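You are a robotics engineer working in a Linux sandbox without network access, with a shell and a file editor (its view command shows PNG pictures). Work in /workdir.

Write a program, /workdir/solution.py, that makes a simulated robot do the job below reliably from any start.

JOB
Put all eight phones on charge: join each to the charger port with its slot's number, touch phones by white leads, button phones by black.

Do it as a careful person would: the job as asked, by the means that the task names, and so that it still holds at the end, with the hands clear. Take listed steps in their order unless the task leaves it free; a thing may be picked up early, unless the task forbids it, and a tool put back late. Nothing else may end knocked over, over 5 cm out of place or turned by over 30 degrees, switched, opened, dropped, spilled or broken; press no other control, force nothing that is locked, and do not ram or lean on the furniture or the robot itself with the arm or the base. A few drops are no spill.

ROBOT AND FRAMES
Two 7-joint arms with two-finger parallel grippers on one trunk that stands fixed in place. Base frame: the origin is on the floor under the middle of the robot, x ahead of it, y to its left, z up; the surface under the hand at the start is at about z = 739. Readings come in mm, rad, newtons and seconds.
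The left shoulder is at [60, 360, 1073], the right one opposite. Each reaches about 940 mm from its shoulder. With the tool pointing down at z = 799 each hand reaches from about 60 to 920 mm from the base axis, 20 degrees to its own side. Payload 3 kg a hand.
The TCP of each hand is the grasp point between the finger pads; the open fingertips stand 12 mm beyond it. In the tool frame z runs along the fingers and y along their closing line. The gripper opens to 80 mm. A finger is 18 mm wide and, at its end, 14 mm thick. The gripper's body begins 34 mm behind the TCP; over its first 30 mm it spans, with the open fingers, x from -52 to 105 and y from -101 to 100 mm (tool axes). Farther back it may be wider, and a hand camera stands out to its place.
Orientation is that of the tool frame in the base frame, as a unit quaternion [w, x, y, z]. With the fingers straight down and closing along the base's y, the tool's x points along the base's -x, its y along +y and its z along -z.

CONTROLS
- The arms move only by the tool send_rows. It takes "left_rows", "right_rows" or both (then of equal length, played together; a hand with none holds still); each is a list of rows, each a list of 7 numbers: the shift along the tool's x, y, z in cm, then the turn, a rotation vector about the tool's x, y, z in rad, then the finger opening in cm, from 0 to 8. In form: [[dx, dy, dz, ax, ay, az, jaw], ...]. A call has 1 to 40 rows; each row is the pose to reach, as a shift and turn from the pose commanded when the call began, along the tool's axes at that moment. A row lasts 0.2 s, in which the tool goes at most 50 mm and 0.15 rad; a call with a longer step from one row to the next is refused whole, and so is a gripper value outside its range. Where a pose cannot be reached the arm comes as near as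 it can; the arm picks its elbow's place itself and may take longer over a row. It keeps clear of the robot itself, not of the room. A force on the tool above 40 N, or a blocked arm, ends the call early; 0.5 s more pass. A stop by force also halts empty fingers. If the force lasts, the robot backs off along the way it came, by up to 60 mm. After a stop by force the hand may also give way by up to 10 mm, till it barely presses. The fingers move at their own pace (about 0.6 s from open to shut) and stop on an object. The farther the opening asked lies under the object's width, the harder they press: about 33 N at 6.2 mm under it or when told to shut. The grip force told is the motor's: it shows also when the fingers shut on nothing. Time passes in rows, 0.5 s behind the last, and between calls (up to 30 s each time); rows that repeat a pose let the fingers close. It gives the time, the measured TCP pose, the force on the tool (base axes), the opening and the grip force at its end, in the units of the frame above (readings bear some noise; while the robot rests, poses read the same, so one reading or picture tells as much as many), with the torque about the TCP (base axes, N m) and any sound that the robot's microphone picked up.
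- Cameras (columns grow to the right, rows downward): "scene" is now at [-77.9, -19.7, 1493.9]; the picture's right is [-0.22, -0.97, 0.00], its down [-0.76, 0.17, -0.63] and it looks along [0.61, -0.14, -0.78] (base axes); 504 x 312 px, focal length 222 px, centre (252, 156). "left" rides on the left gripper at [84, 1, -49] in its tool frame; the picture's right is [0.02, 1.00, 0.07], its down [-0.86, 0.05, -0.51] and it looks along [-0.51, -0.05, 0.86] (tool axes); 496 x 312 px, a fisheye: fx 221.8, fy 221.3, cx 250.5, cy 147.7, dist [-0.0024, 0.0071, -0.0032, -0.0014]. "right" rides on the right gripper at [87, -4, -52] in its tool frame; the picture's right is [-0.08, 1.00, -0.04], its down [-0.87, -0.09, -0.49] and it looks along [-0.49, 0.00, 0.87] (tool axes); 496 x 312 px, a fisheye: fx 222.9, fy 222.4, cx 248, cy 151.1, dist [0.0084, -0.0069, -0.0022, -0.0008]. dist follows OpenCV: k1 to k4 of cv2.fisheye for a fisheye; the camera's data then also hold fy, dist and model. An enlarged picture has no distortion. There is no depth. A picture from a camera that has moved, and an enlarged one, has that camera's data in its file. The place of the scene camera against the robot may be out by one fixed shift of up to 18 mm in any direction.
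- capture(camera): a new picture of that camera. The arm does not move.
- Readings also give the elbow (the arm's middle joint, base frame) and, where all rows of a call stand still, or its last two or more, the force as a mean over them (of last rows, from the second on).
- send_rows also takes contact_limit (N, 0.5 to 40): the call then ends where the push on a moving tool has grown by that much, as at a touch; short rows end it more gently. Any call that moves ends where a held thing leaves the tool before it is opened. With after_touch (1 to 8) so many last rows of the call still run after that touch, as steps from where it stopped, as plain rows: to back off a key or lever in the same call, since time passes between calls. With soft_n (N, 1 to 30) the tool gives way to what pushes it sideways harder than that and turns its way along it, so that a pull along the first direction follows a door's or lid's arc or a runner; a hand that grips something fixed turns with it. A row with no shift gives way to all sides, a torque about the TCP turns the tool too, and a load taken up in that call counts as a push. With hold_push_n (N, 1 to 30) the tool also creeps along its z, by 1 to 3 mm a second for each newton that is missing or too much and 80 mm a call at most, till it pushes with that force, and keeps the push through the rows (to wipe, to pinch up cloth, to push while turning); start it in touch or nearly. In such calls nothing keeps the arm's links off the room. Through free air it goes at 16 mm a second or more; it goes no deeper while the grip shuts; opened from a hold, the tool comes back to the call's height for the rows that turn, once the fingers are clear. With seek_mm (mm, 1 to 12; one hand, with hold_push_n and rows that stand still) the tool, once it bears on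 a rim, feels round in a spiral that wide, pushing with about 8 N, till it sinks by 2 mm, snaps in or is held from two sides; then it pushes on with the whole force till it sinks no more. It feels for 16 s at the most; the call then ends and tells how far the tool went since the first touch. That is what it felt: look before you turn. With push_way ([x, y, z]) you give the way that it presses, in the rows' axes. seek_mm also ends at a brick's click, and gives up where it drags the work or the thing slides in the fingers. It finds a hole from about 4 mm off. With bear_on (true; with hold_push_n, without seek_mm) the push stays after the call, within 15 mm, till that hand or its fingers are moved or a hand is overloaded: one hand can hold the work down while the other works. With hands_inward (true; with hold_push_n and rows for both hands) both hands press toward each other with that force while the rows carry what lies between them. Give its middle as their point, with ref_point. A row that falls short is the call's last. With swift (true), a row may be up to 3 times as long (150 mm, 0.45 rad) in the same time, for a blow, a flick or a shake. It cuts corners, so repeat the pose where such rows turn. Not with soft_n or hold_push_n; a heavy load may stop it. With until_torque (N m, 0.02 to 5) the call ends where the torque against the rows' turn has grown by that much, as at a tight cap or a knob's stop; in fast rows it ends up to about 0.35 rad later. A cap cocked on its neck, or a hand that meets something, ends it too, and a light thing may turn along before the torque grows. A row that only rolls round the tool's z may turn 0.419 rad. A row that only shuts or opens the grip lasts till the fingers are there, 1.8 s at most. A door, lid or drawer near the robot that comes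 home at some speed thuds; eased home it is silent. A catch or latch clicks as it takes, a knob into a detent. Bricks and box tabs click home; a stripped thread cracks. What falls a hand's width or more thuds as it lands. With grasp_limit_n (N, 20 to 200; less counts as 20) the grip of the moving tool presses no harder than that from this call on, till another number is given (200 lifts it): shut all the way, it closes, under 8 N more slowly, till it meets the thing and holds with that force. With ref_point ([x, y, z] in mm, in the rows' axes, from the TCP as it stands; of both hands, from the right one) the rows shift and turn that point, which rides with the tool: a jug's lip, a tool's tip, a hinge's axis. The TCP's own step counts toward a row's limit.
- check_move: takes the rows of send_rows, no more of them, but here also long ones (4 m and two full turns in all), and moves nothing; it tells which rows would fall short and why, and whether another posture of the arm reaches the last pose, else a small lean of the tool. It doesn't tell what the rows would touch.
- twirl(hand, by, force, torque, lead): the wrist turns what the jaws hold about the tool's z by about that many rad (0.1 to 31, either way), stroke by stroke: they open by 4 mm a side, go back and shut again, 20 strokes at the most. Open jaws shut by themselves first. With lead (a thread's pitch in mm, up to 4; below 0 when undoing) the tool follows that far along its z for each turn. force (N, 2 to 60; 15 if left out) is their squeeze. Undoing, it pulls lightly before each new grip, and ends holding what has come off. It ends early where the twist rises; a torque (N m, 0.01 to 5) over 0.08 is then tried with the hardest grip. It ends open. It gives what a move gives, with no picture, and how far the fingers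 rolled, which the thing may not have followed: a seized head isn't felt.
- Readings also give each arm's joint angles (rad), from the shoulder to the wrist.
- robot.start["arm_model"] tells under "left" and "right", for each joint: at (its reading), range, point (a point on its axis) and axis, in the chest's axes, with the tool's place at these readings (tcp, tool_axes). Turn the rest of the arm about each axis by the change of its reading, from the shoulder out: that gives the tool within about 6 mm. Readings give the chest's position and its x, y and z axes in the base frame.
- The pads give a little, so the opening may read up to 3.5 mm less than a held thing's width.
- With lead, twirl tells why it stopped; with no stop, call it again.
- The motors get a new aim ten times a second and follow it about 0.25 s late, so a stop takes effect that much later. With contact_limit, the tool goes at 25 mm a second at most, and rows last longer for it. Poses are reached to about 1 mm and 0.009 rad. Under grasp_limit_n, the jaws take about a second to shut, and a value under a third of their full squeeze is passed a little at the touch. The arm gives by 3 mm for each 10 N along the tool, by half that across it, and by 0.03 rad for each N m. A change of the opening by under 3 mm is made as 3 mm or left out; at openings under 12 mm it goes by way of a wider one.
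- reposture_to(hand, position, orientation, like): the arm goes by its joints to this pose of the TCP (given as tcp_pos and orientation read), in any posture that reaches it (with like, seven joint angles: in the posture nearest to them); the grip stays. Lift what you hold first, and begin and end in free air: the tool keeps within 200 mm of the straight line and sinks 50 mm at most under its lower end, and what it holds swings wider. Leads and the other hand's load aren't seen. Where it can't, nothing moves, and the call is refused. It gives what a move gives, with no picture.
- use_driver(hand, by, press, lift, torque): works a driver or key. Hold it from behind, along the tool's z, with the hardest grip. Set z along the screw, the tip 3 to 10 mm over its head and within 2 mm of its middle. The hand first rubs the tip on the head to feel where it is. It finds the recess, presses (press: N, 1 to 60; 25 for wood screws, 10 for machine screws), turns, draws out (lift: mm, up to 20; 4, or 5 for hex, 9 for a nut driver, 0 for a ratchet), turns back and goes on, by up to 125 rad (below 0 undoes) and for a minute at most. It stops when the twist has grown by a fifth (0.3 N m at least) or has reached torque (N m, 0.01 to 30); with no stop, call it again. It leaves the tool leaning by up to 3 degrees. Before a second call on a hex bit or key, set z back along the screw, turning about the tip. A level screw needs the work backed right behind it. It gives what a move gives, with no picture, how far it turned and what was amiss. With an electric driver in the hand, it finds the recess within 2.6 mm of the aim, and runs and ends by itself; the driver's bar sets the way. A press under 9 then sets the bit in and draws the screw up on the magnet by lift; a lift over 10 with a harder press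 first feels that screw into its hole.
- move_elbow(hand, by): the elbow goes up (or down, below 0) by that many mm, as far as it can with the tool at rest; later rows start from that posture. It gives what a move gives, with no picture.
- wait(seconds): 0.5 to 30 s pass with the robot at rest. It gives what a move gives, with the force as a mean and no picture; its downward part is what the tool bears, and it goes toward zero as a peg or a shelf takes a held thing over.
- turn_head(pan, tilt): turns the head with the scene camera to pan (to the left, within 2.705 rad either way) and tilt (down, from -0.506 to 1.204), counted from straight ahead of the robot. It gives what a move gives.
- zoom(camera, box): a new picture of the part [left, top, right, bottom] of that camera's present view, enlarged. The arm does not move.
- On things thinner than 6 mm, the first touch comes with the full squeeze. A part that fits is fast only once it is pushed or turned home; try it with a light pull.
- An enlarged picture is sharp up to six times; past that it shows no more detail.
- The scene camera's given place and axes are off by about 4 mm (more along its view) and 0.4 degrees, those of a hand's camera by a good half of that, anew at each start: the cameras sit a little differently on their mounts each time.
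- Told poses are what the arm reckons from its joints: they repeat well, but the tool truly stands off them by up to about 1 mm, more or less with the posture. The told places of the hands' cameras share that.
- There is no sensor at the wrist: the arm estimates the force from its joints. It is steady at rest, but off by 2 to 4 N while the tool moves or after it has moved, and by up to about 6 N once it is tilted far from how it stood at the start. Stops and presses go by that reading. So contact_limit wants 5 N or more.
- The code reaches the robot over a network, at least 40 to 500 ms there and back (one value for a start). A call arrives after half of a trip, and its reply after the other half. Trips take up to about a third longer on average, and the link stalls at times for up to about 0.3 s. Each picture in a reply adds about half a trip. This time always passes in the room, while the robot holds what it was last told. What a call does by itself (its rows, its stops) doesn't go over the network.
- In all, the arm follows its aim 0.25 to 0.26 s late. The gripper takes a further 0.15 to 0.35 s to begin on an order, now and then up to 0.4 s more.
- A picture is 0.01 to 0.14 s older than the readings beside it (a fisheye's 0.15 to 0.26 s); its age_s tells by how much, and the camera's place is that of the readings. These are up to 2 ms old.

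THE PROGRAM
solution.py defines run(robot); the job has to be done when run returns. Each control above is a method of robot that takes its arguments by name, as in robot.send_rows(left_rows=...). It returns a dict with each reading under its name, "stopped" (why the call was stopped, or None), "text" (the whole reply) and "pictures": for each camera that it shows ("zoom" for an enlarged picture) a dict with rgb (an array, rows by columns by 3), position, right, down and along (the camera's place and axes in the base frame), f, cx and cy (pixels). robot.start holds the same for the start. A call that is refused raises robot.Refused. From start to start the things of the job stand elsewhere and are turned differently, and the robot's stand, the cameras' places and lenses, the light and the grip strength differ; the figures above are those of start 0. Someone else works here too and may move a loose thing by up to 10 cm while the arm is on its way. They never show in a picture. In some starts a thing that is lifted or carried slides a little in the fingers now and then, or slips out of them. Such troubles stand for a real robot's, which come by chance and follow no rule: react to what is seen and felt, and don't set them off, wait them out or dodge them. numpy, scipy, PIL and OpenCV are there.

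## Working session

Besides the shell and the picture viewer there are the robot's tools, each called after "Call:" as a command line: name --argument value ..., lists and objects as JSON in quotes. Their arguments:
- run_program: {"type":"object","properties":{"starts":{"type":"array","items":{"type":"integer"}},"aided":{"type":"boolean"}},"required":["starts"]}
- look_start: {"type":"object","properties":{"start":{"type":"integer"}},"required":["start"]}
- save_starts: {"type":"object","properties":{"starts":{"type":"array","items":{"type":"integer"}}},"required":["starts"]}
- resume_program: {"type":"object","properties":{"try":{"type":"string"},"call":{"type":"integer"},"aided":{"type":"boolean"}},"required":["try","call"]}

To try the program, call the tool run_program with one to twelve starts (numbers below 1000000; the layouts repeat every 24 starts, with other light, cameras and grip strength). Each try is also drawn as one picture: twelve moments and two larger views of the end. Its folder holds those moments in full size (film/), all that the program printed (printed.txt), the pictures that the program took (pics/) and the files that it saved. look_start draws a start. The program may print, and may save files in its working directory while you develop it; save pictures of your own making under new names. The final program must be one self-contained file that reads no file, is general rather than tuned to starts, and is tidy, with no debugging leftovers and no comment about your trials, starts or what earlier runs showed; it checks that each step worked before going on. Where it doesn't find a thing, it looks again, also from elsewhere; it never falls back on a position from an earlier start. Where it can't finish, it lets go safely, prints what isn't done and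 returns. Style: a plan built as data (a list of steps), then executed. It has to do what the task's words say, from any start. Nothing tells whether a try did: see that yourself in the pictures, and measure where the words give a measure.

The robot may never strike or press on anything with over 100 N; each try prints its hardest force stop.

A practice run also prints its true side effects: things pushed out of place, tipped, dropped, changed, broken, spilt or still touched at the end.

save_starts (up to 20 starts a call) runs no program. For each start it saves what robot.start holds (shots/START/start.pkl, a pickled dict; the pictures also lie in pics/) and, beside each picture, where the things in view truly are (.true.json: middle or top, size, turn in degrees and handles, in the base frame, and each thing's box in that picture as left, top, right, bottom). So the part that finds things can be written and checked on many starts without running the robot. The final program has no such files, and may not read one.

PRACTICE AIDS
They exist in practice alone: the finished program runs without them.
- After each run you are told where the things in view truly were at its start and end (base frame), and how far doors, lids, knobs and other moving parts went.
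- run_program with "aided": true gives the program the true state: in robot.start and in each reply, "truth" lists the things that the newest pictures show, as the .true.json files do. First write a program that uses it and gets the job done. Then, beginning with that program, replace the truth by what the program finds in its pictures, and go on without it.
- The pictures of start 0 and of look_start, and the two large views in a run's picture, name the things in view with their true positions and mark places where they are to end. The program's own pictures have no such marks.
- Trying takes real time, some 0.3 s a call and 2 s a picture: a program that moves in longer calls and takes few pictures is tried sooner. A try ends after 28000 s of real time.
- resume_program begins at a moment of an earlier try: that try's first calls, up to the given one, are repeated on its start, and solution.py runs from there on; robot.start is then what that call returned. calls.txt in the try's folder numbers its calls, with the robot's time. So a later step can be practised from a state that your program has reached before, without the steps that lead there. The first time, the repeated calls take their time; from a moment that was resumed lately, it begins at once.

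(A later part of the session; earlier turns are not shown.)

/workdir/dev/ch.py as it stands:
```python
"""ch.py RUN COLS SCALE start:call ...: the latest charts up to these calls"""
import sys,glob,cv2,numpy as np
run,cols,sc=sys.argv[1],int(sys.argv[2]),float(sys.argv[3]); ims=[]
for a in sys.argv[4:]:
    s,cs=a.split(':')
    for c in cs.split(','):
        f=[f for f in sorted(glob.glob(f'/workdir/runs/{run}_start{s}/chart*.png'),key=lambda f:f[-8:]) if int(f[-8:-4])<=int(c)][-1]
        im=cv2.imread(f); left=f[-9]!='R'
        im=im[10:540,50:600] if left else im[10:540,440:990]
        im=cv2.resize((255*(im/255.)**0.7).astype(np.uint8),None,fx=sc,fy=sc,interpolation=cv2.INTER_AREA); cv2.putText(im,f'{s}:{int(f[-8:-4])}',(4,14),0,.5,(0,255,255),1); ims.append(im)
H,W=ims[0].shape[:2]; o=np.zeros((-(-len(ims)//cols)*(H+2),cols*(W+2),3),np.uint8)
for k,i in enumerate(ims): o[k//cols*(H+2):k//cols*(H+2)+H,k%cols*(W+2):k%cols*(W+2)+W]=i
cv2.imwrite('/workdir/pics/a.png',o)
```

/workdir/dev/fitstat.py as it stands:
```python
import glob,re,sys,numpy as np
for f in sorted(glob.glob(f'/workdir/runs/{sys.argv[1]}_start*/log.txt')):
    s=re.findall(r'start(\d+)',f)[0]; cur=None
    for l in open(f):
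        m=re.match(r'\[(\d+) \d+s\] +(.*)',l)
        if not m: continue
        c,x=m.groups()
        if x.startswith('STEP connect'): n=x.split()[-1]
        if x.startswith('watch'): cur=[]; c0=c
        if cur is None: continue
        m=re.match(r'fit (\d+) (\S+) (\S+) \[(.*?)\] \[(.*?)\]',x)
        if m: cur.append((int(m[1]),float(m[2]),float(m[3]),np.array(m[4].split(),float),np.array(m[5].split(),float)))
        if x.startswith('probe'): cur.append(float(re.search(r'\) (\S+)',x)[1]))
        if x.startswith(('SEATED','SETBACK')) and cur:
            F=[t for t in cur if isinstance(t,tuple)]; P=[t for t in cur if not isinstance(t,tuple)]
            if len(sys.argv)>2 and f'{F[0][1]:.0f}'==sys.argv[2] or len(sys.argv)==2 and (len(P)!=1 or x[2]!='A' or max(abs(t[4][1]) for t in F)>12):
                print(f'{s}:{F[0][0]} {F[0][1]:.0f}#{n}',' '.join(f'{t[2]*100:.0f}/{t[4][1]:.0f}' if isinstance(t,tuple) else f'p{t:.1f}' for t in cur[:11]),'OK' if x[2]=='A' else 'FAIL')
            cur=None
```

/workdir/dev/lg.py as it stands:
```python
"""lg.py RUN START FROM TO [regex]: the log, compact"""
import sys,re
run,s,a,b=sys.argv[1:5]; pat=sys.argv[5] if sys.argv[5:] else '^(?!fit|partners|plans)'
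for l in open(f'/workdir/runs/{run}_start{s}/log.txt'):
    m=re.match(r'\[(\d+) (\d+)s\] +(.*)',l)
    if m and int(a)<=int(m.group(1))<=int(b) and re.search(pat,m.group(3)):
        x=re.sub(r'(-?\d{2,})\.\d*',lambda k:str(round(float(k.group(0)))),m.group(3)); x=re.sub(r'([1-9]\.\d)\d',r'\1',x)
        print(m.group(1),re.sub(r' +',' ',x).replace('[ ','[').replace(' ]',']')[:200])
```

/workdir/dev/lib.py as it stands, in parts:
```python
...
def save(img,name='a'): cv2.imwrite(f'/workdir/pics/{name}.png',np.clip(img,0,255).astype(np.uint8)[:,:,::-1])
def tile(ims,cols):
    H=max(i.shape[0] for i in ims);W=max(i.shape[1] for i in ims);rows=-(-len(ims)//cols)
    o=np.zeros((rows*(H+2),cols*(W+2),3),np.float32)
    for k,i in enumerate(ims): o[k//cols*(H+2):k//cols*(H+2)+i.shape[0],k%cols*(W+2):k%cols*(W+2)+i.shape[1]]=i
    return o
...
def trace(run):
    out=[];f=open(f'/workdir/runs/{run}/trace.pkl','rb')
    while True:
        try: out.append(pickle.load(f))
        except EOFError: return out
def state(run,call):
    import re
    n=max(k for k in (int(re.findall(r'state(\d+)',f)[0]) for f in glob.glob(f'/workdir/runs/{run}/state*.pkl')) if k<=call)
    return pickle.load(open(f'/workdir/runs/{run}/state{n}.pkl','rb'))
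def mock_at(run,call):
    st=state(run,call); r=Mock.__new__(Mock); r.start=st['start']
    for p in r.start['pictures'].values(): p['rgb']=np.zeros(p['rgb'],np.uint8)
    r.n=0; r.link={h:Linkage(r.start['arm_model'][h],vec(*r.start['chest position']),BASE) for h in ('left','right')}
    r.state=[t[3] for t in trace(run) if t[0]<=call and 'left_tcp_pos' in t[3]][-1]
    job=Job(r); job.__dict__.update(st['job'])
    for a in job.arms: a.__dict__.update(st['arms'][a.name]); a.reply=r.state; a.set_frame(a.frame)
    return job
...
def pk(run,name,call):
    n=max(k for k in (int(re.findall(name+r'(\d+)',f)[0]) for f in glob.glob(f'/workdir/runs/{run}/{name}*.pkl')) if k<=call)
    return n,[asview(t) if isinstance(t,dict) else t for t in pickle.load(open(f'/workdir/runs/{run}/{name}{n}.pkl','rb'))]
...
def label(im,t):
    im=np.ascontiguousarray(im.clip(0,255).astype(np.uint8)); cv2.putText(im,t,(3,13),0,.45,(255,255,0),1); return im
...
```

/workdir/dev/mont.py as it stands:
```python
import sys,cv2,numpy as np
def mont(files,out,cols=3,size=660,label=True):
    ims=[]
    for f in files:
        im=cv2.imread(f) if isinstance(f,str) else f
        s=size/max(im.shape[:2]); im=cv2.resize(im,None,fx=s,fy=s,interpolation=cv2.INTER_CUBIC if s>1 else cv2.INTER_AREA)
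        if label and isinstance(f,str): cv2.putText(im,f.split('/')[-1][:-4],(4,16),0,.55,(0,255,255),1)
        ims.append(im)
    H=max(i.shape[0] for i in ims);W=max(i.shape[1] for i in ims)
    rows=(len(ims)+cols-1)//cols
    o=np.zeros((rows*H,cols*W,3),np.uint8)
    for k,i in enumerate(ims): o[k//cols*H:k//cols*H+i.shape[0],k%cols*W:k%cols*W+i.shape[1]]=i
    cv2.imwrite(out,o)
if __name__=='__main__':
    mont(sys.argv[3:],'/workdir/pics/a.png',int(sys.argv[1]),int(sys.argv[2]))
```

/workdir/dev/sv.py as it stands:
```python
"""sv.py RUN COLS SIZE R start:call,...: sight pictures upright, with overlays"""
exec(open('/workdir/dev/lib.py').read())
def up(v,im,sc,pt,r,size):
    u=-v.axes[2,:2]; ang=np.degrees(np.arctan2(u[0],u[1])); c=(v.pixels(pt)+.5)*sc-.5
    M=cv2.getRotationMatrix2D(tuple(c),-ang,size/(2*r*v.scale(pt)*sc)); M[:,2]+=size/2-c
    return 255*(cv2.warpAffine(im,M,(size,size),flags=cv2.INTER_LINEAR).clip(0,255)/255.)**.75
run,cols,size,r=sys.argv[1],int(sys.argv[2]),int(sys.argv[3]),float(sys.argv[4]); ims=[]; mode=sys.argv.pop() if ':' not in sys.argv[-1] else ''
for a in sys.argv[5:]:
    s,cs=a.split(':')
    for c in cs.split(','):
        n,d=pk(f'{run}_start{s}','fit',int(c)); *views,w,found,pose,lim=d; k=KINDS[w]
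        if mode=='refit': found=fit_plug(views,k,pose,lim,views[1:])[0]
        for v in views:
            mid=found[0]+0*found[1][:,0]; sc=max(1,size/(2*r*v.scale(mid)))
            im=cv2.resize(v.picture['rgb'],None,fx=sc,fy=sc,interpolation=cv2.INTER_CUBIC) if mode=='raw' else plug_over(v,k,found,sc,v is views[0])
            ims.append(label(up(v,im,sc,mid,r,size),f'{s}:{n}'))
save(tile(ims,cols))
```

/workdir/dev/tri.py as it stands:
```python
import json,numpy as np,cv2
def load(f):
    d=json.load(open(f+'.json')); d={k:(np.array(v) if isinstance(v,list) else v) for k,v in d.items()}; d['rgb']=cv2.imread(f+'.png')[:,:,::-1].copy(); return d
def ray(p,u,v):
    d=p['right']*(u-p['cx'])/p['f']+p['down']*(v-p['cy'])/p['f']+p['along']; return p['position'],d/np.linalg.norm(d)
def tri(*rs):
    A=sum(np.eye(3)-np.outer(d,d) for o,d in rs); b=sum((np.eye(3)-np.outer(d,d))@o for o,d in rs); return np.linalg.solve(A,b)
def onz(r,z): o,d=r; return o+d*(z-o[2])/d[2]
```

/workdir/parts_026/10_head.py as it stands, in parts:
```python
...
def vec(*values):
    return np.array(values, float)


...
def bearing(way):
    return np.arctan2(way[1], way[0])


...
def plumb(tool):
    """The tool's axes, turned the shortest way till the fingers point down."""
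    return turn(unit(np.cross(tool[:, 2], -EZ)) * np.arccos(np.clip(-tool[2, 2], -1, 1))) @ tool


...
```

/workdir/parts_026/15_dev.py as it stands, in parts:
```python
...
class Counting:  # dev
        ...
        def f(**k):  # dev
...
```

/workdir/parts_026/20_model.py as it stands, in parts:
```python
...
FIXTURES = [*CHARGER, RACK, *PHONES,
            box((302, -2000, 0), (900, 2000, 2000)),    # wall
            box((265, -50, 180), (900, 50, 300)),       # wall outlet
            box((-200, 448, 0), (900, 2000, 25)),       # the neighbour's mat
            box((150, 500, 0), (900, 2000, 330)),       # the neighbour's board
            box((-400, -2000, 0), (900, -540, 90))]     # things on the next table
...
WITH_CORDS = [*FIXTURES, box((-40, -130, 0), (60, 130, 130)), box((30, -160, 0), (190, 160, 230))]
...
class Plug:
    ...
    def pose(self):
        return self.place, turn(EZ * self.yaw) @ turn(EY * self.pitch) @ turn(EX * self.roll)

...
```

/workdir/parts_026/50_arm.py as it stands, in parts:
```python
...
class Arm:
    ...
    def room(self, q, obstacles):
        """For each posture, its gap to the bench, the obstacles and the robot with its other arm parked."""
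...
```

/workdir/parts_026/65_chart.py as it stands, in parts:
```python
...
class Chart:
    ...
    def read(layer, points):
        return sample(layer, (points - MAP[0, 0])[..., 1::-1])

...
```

View /workdir/pics/a.png

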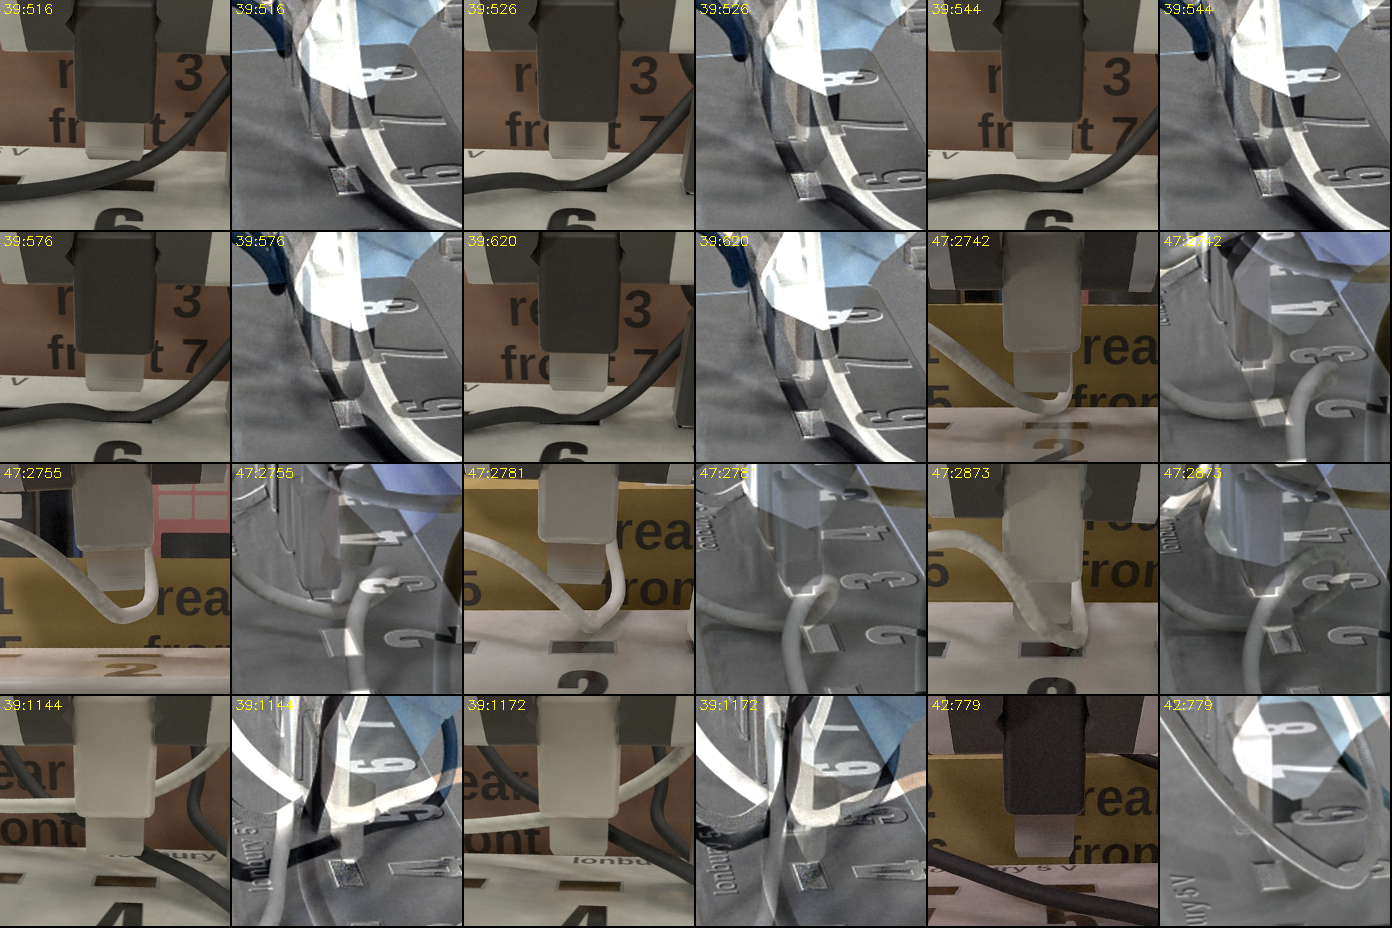

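```bash
cd /workdir && python dev/fitstat.py 023 | grep " 16#" | cut -c1-140; python dev/lg.py 023 6 660 792 "probe|no snap" | cut -c1-100 | head -8;  python dev/lg.py 023 7 470 581 "probe|no snap" | cut -c1-100 | head -8; grep -n "def sweep" -A6 parts_023/70_handle.py; python dev/sv.py 023 6 230 24 6:690,710,772 7:490,510,561 6:1400,1450 2:800 raw
```

```text
12:729 16#5 43/-3 47/0 p-0.9 46/-8 48/2 p2.5 OK
2:798 16#6 46/1 46/-2 p-1.0 47/2 46/-2 p2.6 OK
2:1022 16#5 47/-2 46/-1 p-0.6 50/-0 47/-1 p2.5 OK
6:1377 16#2 36/-0 40/-1 p0.3 38/2 37/0 p0.2 35/-0 39/-1 p0.8 34/1 36/0 FAIL
688 probe (0, 0) 2.6 [-0.76 -0.83 6.4] [0.01 0.07 -2.6]
762 probe (0, 0) 2.6 [-0.27 -0.81 4.6] [-0.23 0.45 -2.6]
773 no snap, sunk 8.1
475 probe (0, 0) 2.4 [-1.4 1.5 8.6] [-0.06 -0.1 -2.4]
546 probe (0, 0) 4.7 [-0.1 0.99 2.] [0.34 -0.27 -4.7]
562 no snap, sunk 13
403:    def sweep(self):
404-        """Skim the tip over the port, to push aside a cord that lies across it."""
405-        for depth, aside in ((-14, (-22, 12)), (-0.7, (-22, 12)), (-0.7, (6, 2.5))):
406-            self.poise(depth, aside, pace=5)
407-
408-    def probe(self, aside):
409-        """Lower the plug and push, harder once it has entered; True if it snaps home."""
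```

View /workdir/pics/a.png

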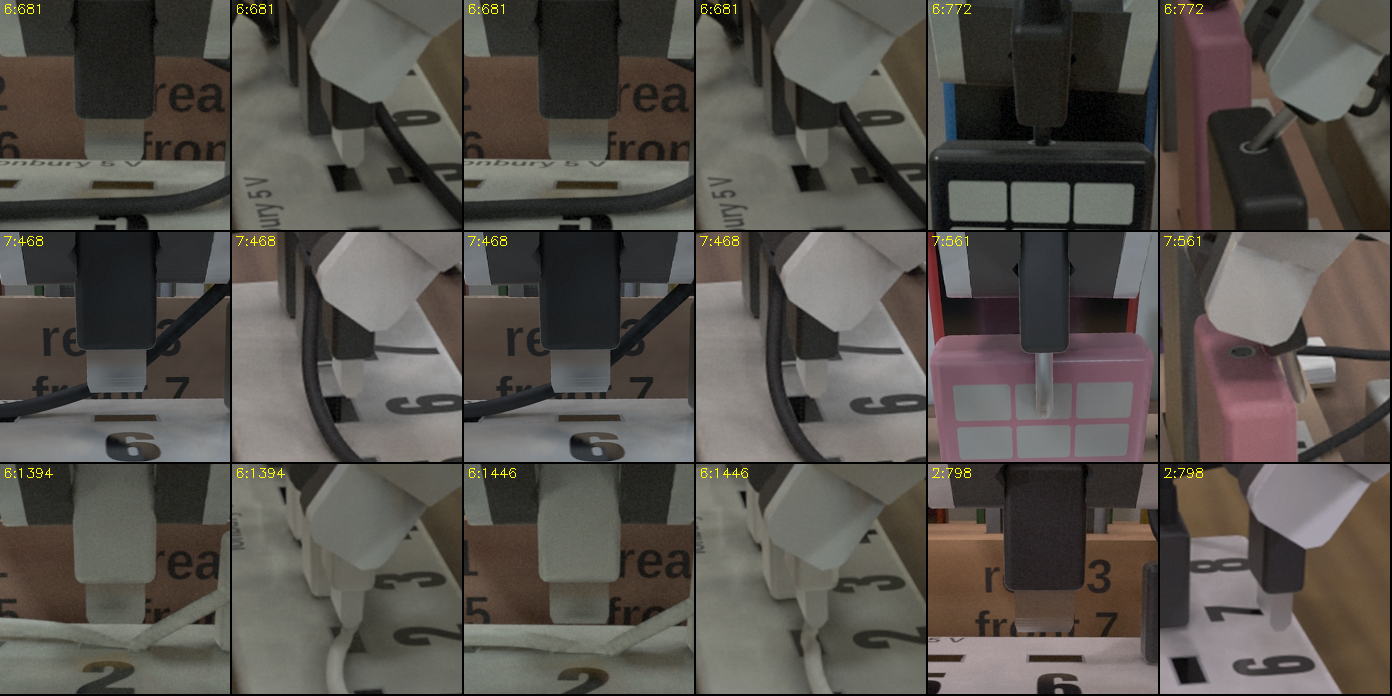

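```bash
cd /workdir && cat > dev/own.py <<'E'
"""own.py RUN WIDTH NUMBERS: own views at the second sight"""
exec(open('/workdir/dev/lib.py').read())
import subprocess
src=open('/workdir/dev/sv.py').read(); exec(src[src.index('def up'):src.index('run,cols')])
ims=[]
for run in sys.argv[1].split(','):
  for l in subprocess.run(['python','dev/fitstat.py',run,sys.argv[2]],capture_output=True,text=True).stdout.splitlines():
    a,b=l.split()[:2]; s,c=a.split(':')
    if b[-1] not in sys.argv[3]: continue
    n,d=pk(f'{run}_start{s}','fit',int(c)+int(sys.argv[4])); v=d[0]; found=d[-3]
    ims.append(label(up(v,v.picture['rgb'],1,found[0],30,150),f'{s}:{n}'+b[-2:]))
save(tile(ims,9))
E
python dev/own.py 023,026 12 4 0
```

```text
(no output)
```

View /workdir/pics/a.png

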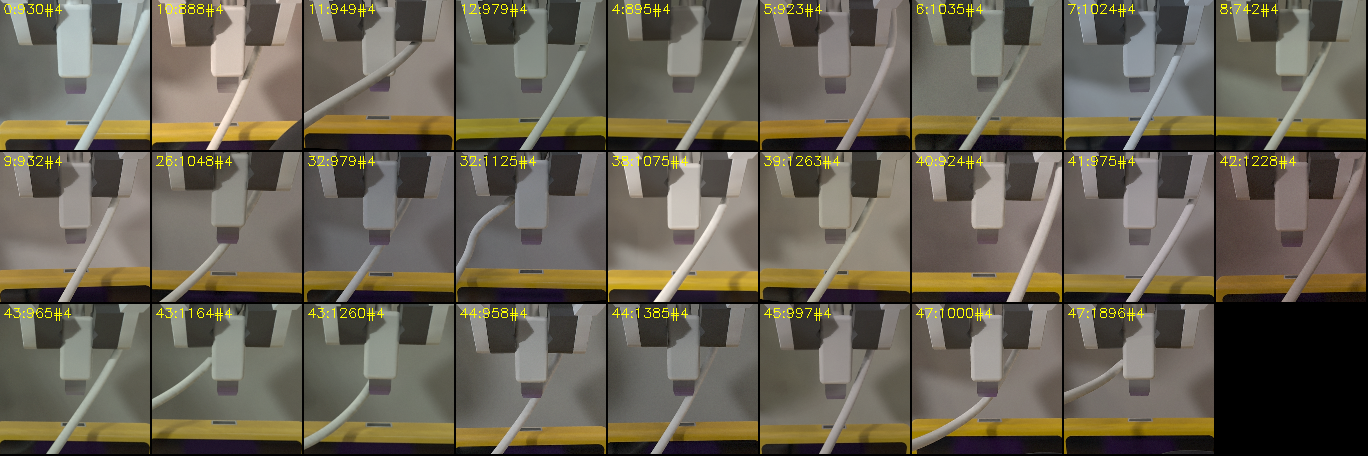

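```bash
cd /workdir && python dev/own.py 026 12 321 4
```

```text
(no output)
```

View /workdir/pics/a.png

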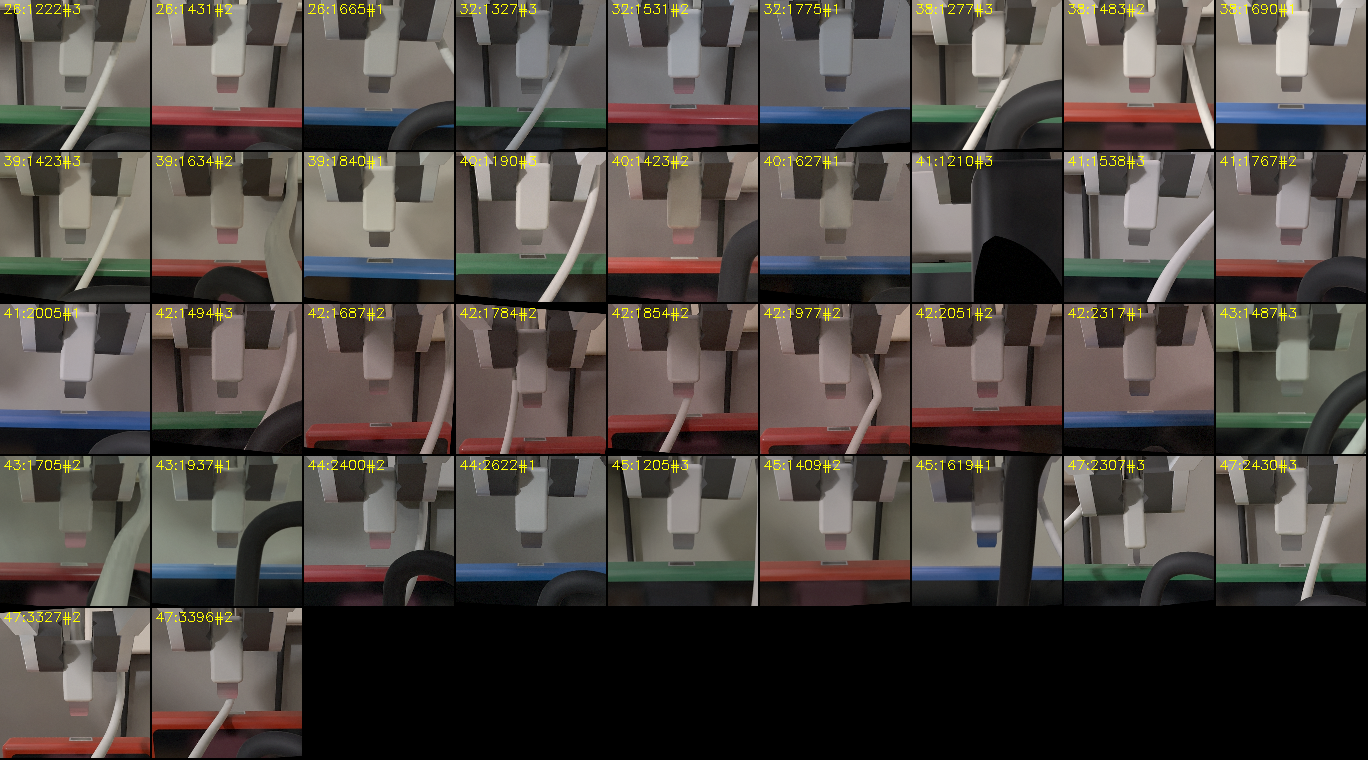

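```bash
cd /workdir && cat > dev/calls.py <<'E'
"""calls.py RUN START FROM TO: moves in the bench frame"""
exec(open('/workdir/dev/lib.py').read())
run=f'{sys.argv[1]}_start{sys.argv[2]}'; a,b=map(int,sys.argv[3:5]); o,A=state(run,a)['arms']['right']['frame']
for c,n,k,r in trace(run):
    if a<=c<=b and 'left_tcp_pos' in r and n!='zoom':
        h='left' if 'left_rows' in k or k.get('hand')=='left' else 'right'
        T=A.T@Rotation.from_quat(np.roll(r[h+'_orientation'],-1)).as_matrix(); f=np.array(r[h+'_contact_force'])@A
        print(c,h[0],n[:3],*((vec(*r[h+'_tcp_pos'])-o)@A).round().astype(int),'cam',round(np.degrees(bearing(plumb(T)[:,0]))),'tilt',round(np.degrees(np.arccos(-T[2,2]))),'jaw',round(r[h+'_grip_width']),*(['F',*f.round().astype(int)] if np.linalg.norm(f)>7 else []),r.get('heard') or '',(re.findall(r'row \d+|\d+ N',r['stopped'] or '') or r['stopped'] or ''))
E
python dev/calls.py 026 42 976 992; python dev/calls.py 026 43 1410 1432; python dev/calls.py 026 47 2062 2104; grep -h -o "^\[[0-9]* .*STOPPED.* [0-9]* N" runs/026_start4[47]/log.txt | sed 's/the force on the tool passed its limit//' | cut -c1-120; grep -o "[0-9]* N" runs/026_start47/calls.txt | sort -n | tail -3
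```

```text
976 r sen 2 13 60 cam 180 tilt 31 jaw 15  
977 r sen 2 13 59 cam 180 tilt 31 jaw 15 F 2 0 8  
978 r sen 2 13 57 cam 180 tilt 31 jaw 15 F 2 0 9  
979 r sen 2 13 55 cam 180 tilt 31 jaw 15 F 3 0 8 snap 
980 r sen 2 13 54 cam 180 tilt 31 jaw 15  
981 l rep -12 297 223 cam 90 tilt 13 jaw 25  
982 l rep -226 808 432 cam -133 tilt 1 jaw 25  
983 r sen 1 14 55 cam 180 tilt 31 jaw 18  
984 r sen -28 13 58 cam 180 tilt 31 jaw 18  
985 r sen -29 26 58 cam 180 tilt 31 jaw 38  
986 r sen -28 38 59 cam 180 tilt 31 jaw 59  
987 r sen -28 49 59 cam 180 tilt 31 jaw 79  
988 r sen -54 60 186 cam 180 tilt 8 jaw 80  
989 r rep -50 84 198 cam -174 tilt 7 jaw 76 F 5 -12 -10  ['51 N']
990 r rep -44 59 285 cam 180 tilt 4 jaw 74 pop 
991 r rep -134 -476 432 cam 141 tilt 0 jaw 74  
992 l rep -1 214 390 cam 90 tilt 11 jaw 25  
1410 l sen -48 220 83 cam 122 tilt 5 jaw 70  
1412 l sen -97 253 83 cam 122 tilt 6 jaw 70  
1414 l sen -97 253 83 cam 122 tilt 6 jaw 22  
1415 l sen -99 254 25 cam 121 tilt 5 jaw 22  
1416 l sen -98 254 13 cam 121 tilt 5 jaw 22  ['row 16']
1417 l sen -98 254 13 cam 121 tilt 6 jaw 22  
1418 l sen -99 253 13 cam 121 tilt 6 jaw 12  
1419 l sen -99 254 112 cam 121 tilt 6 jaw 12  
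1420 l rep -97 254 113 cam 121 tilt 0 jaw 12  
1421 l rep -105 195 152 cam 123 tilt 0 jaw 12  
1422 l rep -112 137 191 cam 125 tilt 0 jaw 12  
1423 l rep -120 79 230 cam 127 tilt 0 jaw 12  
1424 l rep -120 82 231 cam 127 tilt 26 jaw 12  
1425 l rep -119 85 231 cam 127 tilt 51 jaw 12  
1426 l rep -119 87 232 cam 127 tilt 77 jaw 12  
1427 r rep -133 70 361 cam -107 tilt 69 jaw 80  
1428 r rep -122 20 243 cam -120 tilt 74 jaw 80 thud stopped (left hand): the held thing left the tool; the commanded pose is now the measured one
1429 r rep -128 20 351 cam -92 tilt 77 jaw 80  
1430 r rep -47 -529 440 cam 143 tilt 1 jaw 80  
1431 l rep -118 87 231 cam 126 tilt 51 jaw 0  
1432 l sen -118 87 231 cam 126 tilt 51 jaw 20  
2062 r sen -27 76 159 cam -180 tilt 34 jaw 15  
2063 l rep -70 556 374 cam 174 tilt 12 jaw 27  
2064 l rep -118 715 448 cam -140 tilt 1 jaw 27  
2065 r rep -49 75 159 cam -180 tilt 17 jaw 15  
2066 r rep -70 75 159 cam -180 tilt 0 jaw 15  
2067 r rep -75 21 252 cam -180 tilt 0 jaw 15  
2068 r rep -80 -34 344 cam -180 tilt 0 jaw 15  
2069 r rep -85 -90 435 cam -180 tilt 0 jaw 15  
2070 r rep -86 -90 335 cam -180 tilt 0 jaw 15  
2071 r rep -85 -19 260 cam -180 tilt 0 jaw 15  
2072 r rep -85 51 184 cam 180 tilt 0 jaw 15  
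2073 r rep -85 119 108 cam 180 tilt 0 jaw 15  
2074 r sen -85 120 68 cam 180 tilt 0 jaw 15  
2075 r sen -85 120 38 cam 180 tilt 0 jaw 15  
2076 r sen -85 120 38 cam 180 tilt 0 jaw 25  
2077 r sen -85 120 48 cam 180 tilt 0 jaw 25  
2078 r sen -85 120 48 cam 180 tilt 0 jaw 80  
2079 r sen -85 119 112 cam 180 tilt 0 jaw 80  
2080 r rep -105 9 217 cam 173 tilt 12 jaw 80  
2081 r rep -194 -569 447 cam 134 tilt 1 jaw 80  
2082 l rep 0 216 390 cam 90 tilt 12 jaw 27  
2089 l rep -119 718 448 cam -140 tilt 0 jaw 27  
2090 r rep 0 -215 390 cam -90 tilt 12 jaw 80  
2101 r rep 10 -217 374 cam -128 tilt 7 jaw 80  
2102 r rep 12 -179 120 cam 138 tilt 18 jaw 80 F -6 2 4  ['113 N']
2103 r rep 12 -201 132 cam 126 tilt 49 jaw 80  
2104 r rep -193 -568 447 cam 134 tilt 1 jaw 80  
[1031 1364s] STOPPED send_rows stopped in row 3 (left hand):  at 42 N
[1064 1402s] STOPPED reposture_to stopped (left hand):  at 42 N
[1049 1393s] STOPPED send_rows stopped in row 2 (right hand):  at 59 N
[2102 2784s] STOPPED reposture_to stopped (right hand):  at 113 N
```

```bash
cd /workdir && cat > dev/t_x.py <<'E'
exec(open('/workdir/dev/lib.py').read())
run='026_start47'; job=mock_at(run,2101); R=job.right
T={t[0]:t for t in trace(run)}
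print(T[2102][3]['text'][:420]); print(T[2101][3]['clock'],T[2102][3]['clock'])
q0=R.joints; q1=np.array(T[2102][2]['like']); qs=np.array(T[2102][3]['right_joint angles'])
print(q0,q1,qs,(qs-q0)/(q1-q0))
for q in list(np.linspace(q0,q1,6))+[qs]:
    p,t=R.linkage.pose(q); print(p,round(np.degrees(bearing(plumb(t)[:,0]))),R.room(q[None],FIXTURES),R.room(q[None],WITH_CORDS))
E
python dev/t_x.py; python dev/lg.py 026 47 2090 2104 | cut -c1-200 | tail -8; python dev/ch.py 026 2 0.9 47:2095,2125
```

```text
clock: 2784.0
left_tcp_pos: [364.9, 645.2, 1179.1]
left_orientation: [-0.004, -0.366, 0.93, -0.002]
left_contact_force: [1.0, -0.1, 0.4]
left_ft_torque: [-0.13, 0.21, -0.16]
left_grip_width: 27.0
left_finger_force: 0.1
left_joint angles: [-0.754, -0.447, 0.002, 2.246, 0.0, 1.351, -0.002]
left_elbow: [15.0, 318.1, 1394.1]
right_tcp_pos: [547.2, -242.8, 851.9]
right_orientation: [-0.14, 0.329, 0.931, 0.074]
right_conta
2781.5 2784.0
[ 0.13 -0.16 -0.    2.15  0.12  1.2  -0.89] [ 1.32  0.8  -1.16  2.23  1.05  0.86  0.94] [ 0.93  0.44 -0.77  2.22  0.74  0.93  0.31] [0.68 0.62 0.66 0.96 0.66 0.79 0.66]
[  10.01 -217.37  374.21] -128 [163.38] [142.9]
[  17.61 -187.49  280.94] -155 [151.26] [45.53]
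[  13.62 -172.86  193.75] 176 [85.51] [-2.]
[   8.56 -179.89  126.39] 146 [32.43] [-5.]
[  15.72 -203.1    94.7 ] 117 [-3.58] [-5.]
[  42.41 -223.5   112.  ] 92 [32.18] [-20.]
[  11.61 -179.93  120.43] 138 [24.82] [-5.]
2102 no route 20 [0.93 0.44 -0.77 2.2 0.74 0.93 0.31] [-0.75 -0.45 0. 2.2 0. 1.3 0.]
2102 no route 12 [0.93 0.44 -0.77 2.2 0.74 0.93 0.31] [-0.75 -0.45 0. 2.2 0. 1.3 0.]
2102 no route 5 [0.93 0.44 -0.77 2.2 0.74 0.93 0.31] [-0.75 -0.45 0. 2.2 0. 1.3 0.]
2102 no route 0 [0.93 0.44 -0.77 2.2 0.74 0.93 0.31] [-0.75 -0.45 0. 2.2 0. 1.3 0.]
2102 no route 20 [0.93 0.44 -0.77 2.2 0.74 0.93 0.31] [-0.75 -0.45 0. 2.2 0. 1.3 0.]
2102 no route 20 [0.93 0.44 -0.77 2.2 0.74 0.93 0.31] [-0.75 -0.45 0. 2.2 0. 1.3 0.]
2102 no route 12 [0.93 0.44 -0.77 2.2 0.74 0.93 0.31] [-0.75 -0.45 0. 2.2 0. 1.3 0.]
2102 no route 5 [0.93 0.44 -0.77 2.2 0.74 0.93 0.31] [-0.75 -0.45 0. 2.2 0. 1.3 0.]
```

View /workdir/pics/a.png

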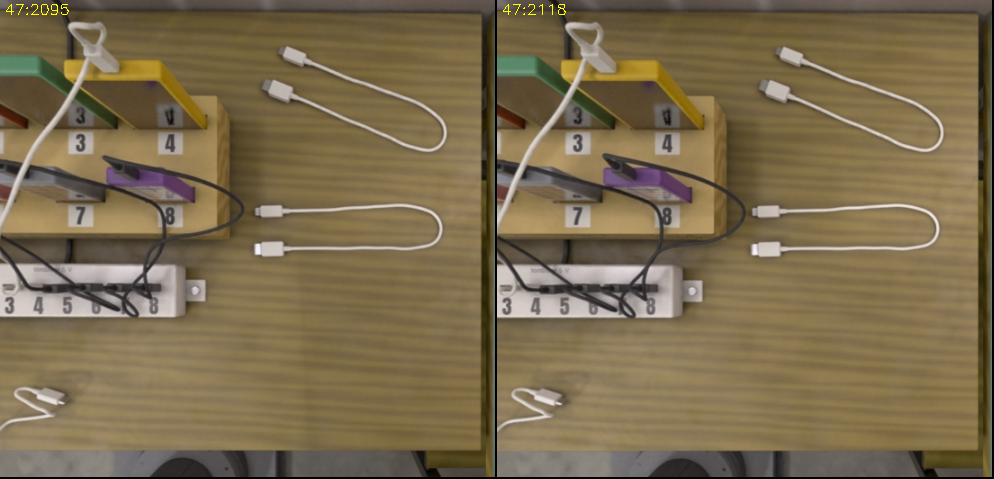

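```bash
cd /workdir && wc -l parts/*.py && cat parts/10_head.py parts/15_dev.py parts/20_model.py
```

```text
  133 parts/10_head.py
   48 parts/15_dev.py
   70 parts/20_model.py
   94 parts/30_kin.py
  130 parts/40_view.py
  329 parts/50_arm.py
   93 parts/60_station.py
  193 parts/65_chart.py
  554 parts/70_handle.py
  359 parts/80_job.py
 2003 total
"""Put eight phones on charge: each lead goes into its charger port, then into its phone.

Lengths are in mm. Places are given in the bench frame: its origin lies on the bench
under the middle of the charger's ports, x runs toward the rack, y to the left, z up.
"""
from contextlib import suppress
from dataclasses import dataclass, replace
from itertools import islice

import cv2
import numpy as np
from scipy.optimize import least_squares
from scipy.sparse.csgraph import dijkstra
from scipy.spatial.transform import Rotation

# ---------------------------------------------------------------- geometry

EX, EY, EZ = np.eye(3)
DOWN = np.diag([-1.0, 1.0, -1.0])


def vec(*values):
    return np.array(values, float)


def unit(v):
    return v / (np.linalg.norm(v, axis=-1, keepdims=True) + 1e-12)


def turn(rotvec):
    return Rotation.from_rotvec(rotvec).as_matrix()


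def rotvec_of(matrix):
    return Rotation.from_matrix(matrix).as_rotvec()


def heading(angle):
    return np.stack([np.cos(angle), np.sin(angle), np.zeros_like(angle)], -1)


def bearing(way):
    return np.arctan2(way[1], way[0])


def attitude(camera_side, lift):
    """Tool axes with the camera toward a heading, raised (or lowered) by an angle."""
    return turn(EZ * (camera_side - np.pi)) @ turn(EY * lift) @ DOWN


def plumb(tool):
    """The tool's axes, turned the shortest way till the fingers point down."""
    return turn(unit(np.cross(tool[:, 2], -EZ)) * np.arccos(np.clip(-tool[2, 2], -1, 1))) @ tool


def in_steps(poses, shift, twist):
    """The poses with others between them, at most that many mm and rad apart."""
    track = [poses[0]]
    for (start, was), (end, tool) in zip(poses, poses[1:]):
        change = rotvec_of(was.T @ tool)
        count = int(np.ceil(max(1, np.linalg.norm(end - start) / shift, np.linalg.norm(change) / twist)))
        track += [(start + (end - start) * share, was @ turn(change * share))
                  for share in np.arange(1, count + 1) / count]
    return track


def shifted(pose, shift):
    return pose[0] + shift, pose[1]


def raised(pose, height):
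    return shifted(pose, height * EZ)


def nested(outer, inner):
    return outer[0] + outer[1] @ inner[0], outer[1] @ inner[1]


def relative(pose, outer):
    return (pose[0] - outer[0]) @ outer[1], outer[1].T @ pose[1]


def holding(pose, held):
    """The tool's pose that gives a held thing this pose."""
    tool = pose[1] @ held[1].T
    return pose[0] - tool @ held[0], tool


def wrapped(angle):
    return (angle + np.pi) % (2 * np.pi) - np.pi


def grid(*axes):
    return np.stack(np.meshgrid(*axes, indexing="ij"), -1).astype(float)


def span(half, step):
    count = int(round(half / step))
    return np.arange(-count, count + 1) * float(step)


def ring(corners):
    return np.stack([corners, np.roll(corners, -1, 0)], 1)


def oblong(depth, width):
    corners = [(1, 1), (1, 0), (1, -1), (0, -1), (-1, -1), (-1, 0), (-1, 1), (0, 1)]
    return ring(np.array([(x * depth / 2, y * width / 2, 0) for x, y in corners]))


def circle(diameter):
    return ring(heading(np.arange(12) * np.pi / 6) * diameter / 2)


def box(low, high):
    """An obstacle is a row of its middle, its half sides and the radius by which it is padded."""
    return np.r_[np.add(low, high) / 2, np.subtract(high, low) / 2, 0]


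def ball(middle, radius):
    return np.r_[middle, 0, 0, 0, radius]


def gap(centres, radii, obstacles):
    """Smallest distance of each set of spheres (..., n, 3) from the obstacles."""
    gaps = [np.linalg.norm((np.abs(centres - row[:3]) - row[3:6]).clip(0), axis=-1) - row[6] for row in obstacles]
    return (np.min(gaps, 0) - radii).min(-1)


class Setback(Exception):
    """A step did not work; it may be tried again."""


import pickle, time  # dev
np.set_printoptions(precision=2, suppress=True, linewidth=200)  # dev
LOG = []  # dev
CALLS = [0, 0.0]  # dev
def note(*a):  # dev
    LOG.append(f"[{CALLS[0]} {CALLS[1]:.0f}s] " + " ".join(f"{x:.2f}" if isinstance(x, (float, np.floating)) else str(x) for x in a))  # dev
    if CALLS[0]: open("log.txt", "w").write("\n".join(LOG) + "\n")  # dev
    elif 'STEP' not in LOG[-1]: print(LOG[-1])  # dev
def keep(name, thing):  # dev
    if CALLS[0]: pickle.dump([{k: v for k, v in t.__dict__.items() if k != "blurred"} if isinstance(t, View) else t for t in thing] if isinstance(thing, tuple) else thing, open(f"{name}.pkl", "wb"))  # dev
class Counting:  # dev
    def __init__(self, robot): self._r = robot  # dev
    def __getattr__(self, n):  # dev
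        v = getattr(self._r, n)  # dev
        if n in ("start", "Refused"): return v  # dev
        def f(**k):  # dev
            CALLS[0] += 1  # dev
            try: r = v(**k)  # dev
            except self._r.Refused as e: note("REFUSED", n, str(e)[:150]); raise  # dev
            CALLS[1] = r.get("clock", CALLS[1])  # dev
            with open("trace.pkl", "ab") as out: pickle.dump((CALLS[0], n, k, {a: b for a, b in r.items() if a != "pictures"}), out)  # dev
            for p in (r.get("pictures") or {}).values(): p["call"] = CALLS[0]  # dev
            if r.get("stopped") and "contact_limit" not in k: note("STOPPED", n, r["stopped"])  # dev
            if r.get("heard") and r["heard"] != "snap": note("HEARD", n, r["heard"])  # dev
            return r  # dev
        return f  # dev
RESUME = None  # dev
def snapshot(job, index):  # dev
    start = {k: v for k, v in job.robot.start.items() if k not in ("truth", "text")}  # dev
    start["pictures"] = {n: dict(p, rgb=p["rgb"].shape) for n, p in start["pictures"].items()}  # dev
    keep(f"state{CALLS[0]}", dict(index=index, start=start, job={k: v for k, v in job.__dict__.items() if k not in ("robot", "arms", "left", "right", "lane")},  # dev
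         arms={a.name: {k: v for k, v in a.__dict__.items() if k not in ("robot", "other", "reply", "linkage", "random", "lens")} for a in job.arms}))  # dev
def dev_start(robot):  # dev
    robot = Counting(robot)  # dev
    if not RESUME: return robot, Job(robot), 0  # dev
    import base64  # dev
    state, now = pickle.loads(base64.b64decode(RESUME[1])), robot.start  # dev
    for p in state["start"]["pictures"].values(): p["rgb"] = np.zeros(p["rgb"], np.uint8)  # dev
    robot.start = state["start"]  # dev
    job = Job(robot)  # dev
    job.__dict__.update(state["job"])  # dev
    CALLS[:] = RESUME[0], now["clock"]  # dev
    for a in job.arms:  # dev
        a.__dict__.update(state["arms"][a.name])  # dev
        a.reply = now if "left_tcp_pos" in now else robot.wait(seconds=0.5)  # dev
        a.set_frame(a.frame)  # dev
        a.jaw = min(a.opening, 80)  # dev
    return robot, job, state["index"]  # dev
# ---------------------------------------------------------------- the equipment

BENCH_HEIGHT = 739.0
BENCH_TOP = np.array([[-180, -458], [308, 450]], float)
CHARGER_TOP = 30.0
PORTS = {n: vec(0, 135 - 30 * n, CHARGER_TOP) for n in range(1, 9)}
SOCKETS = {n: vec(164, 220 - 88 * n, 161) if n <= 4 else vec(92, 572 - 88 * n, 127)
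           for n in range(1, 9)}

CHARGER = [box((-31, -128, 0), (25, 128, 30)), box((-14, -152, 0), (12, 152, 7))]
RACK = box((53, -179, 0), (199, 179, 55))
PHONES = [box((84, -158, 0), (100, 158, 127)), box((157, -170, 0), (171, 170, 161))]
MAINS_CORD = box((20, -8, 0), (310, 8, 12))
FIXTURES = [*CHARGER, RACK, *PHONES,
            box((302, -2000, 0), (900, 2000, 2000)),    # wall
            box((265, -50, 180), (900, 50, 300)),       # wall outlet
            box((-200, 448, 0), (900, 2000, 25)),       # the neighbour's mat
            box((150, 500, 0), (900, 2000, 330)),       # the neighbour's board
            box((-400, -2000, 0), (900, -540, 90))]     # things on the next table
OVER_PHONES = box((80, -145, 0), (175, 145, 200))
WITH_CORDS = [*FIXTURES, box((-40, -130, 0), (60, 130, 130)), box((30, -160, 0), (190, 160, 230))]

BODY, SLEEVE, CORD = 24.0, 8.0, 365.0
BODY_ROUND = 1.3
FOLD = BODY + SLEEVE + CORD / 2   # a cord keeps a bend this far behind a plug's front


@dataclass(eq=False)
class Kind:
    """A kind of plug. Its frame lies where the pin leaves the body, with x toward the tip."""
    width: float
    thick: float
    pin_width: float
    pin_thick: float
    pin_round: float
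    pin: float
    rim: np.ndarray


CHARGER_PLUG = Kind(16, 9, 12, 4.5, 0, 9, np.vstack([oblong(5.6, 13.2), oblong(7, 14.6)]))
PHONE_PLUGS = {"white": Kind(12.5, 7, 8.3, 2.6, 0, 6, np.vstack([oblong(3.4, 9), oblong(5.2, 10.8)])),
               "black": Kind(9.5, 9, 3.3, 3.3, 1.65, 14, np.vstack([circle(4.4), circle(6.2)]))}
COLOURS = {n: "white" if n <= 4 else "black" for n in SOCKETS}
LANDMARKS = ([(place, CHARGER_PLUG.rim) for place in PORTS.values()]
             + [(place, PHONE_PLUGS[COLOURS[n]].rim) for n, place in SOCKETS.items()])


@dataclass(eq=False)
class Plug:
    """A plug that lies on the bench."""
    kind: Kind
    colour: str
    place: np.ndarray
    yaw: float
    likeness: float = 1.0
    pitch: float = 0.0
    roll: float = 0.0

    @property
    def pose(self):
        return self.place, turn(EZ * self.yaw) @ turn(EY * self.pitch) @ turn(EX * self.roll)

    @property
    def on_edge(self):
        return not self.kind.pin_round and abs(np.sin(self.roll)) > 0.75

    def at(self, ahead):
        return self.place + ahead * heading(self.yaw)
```

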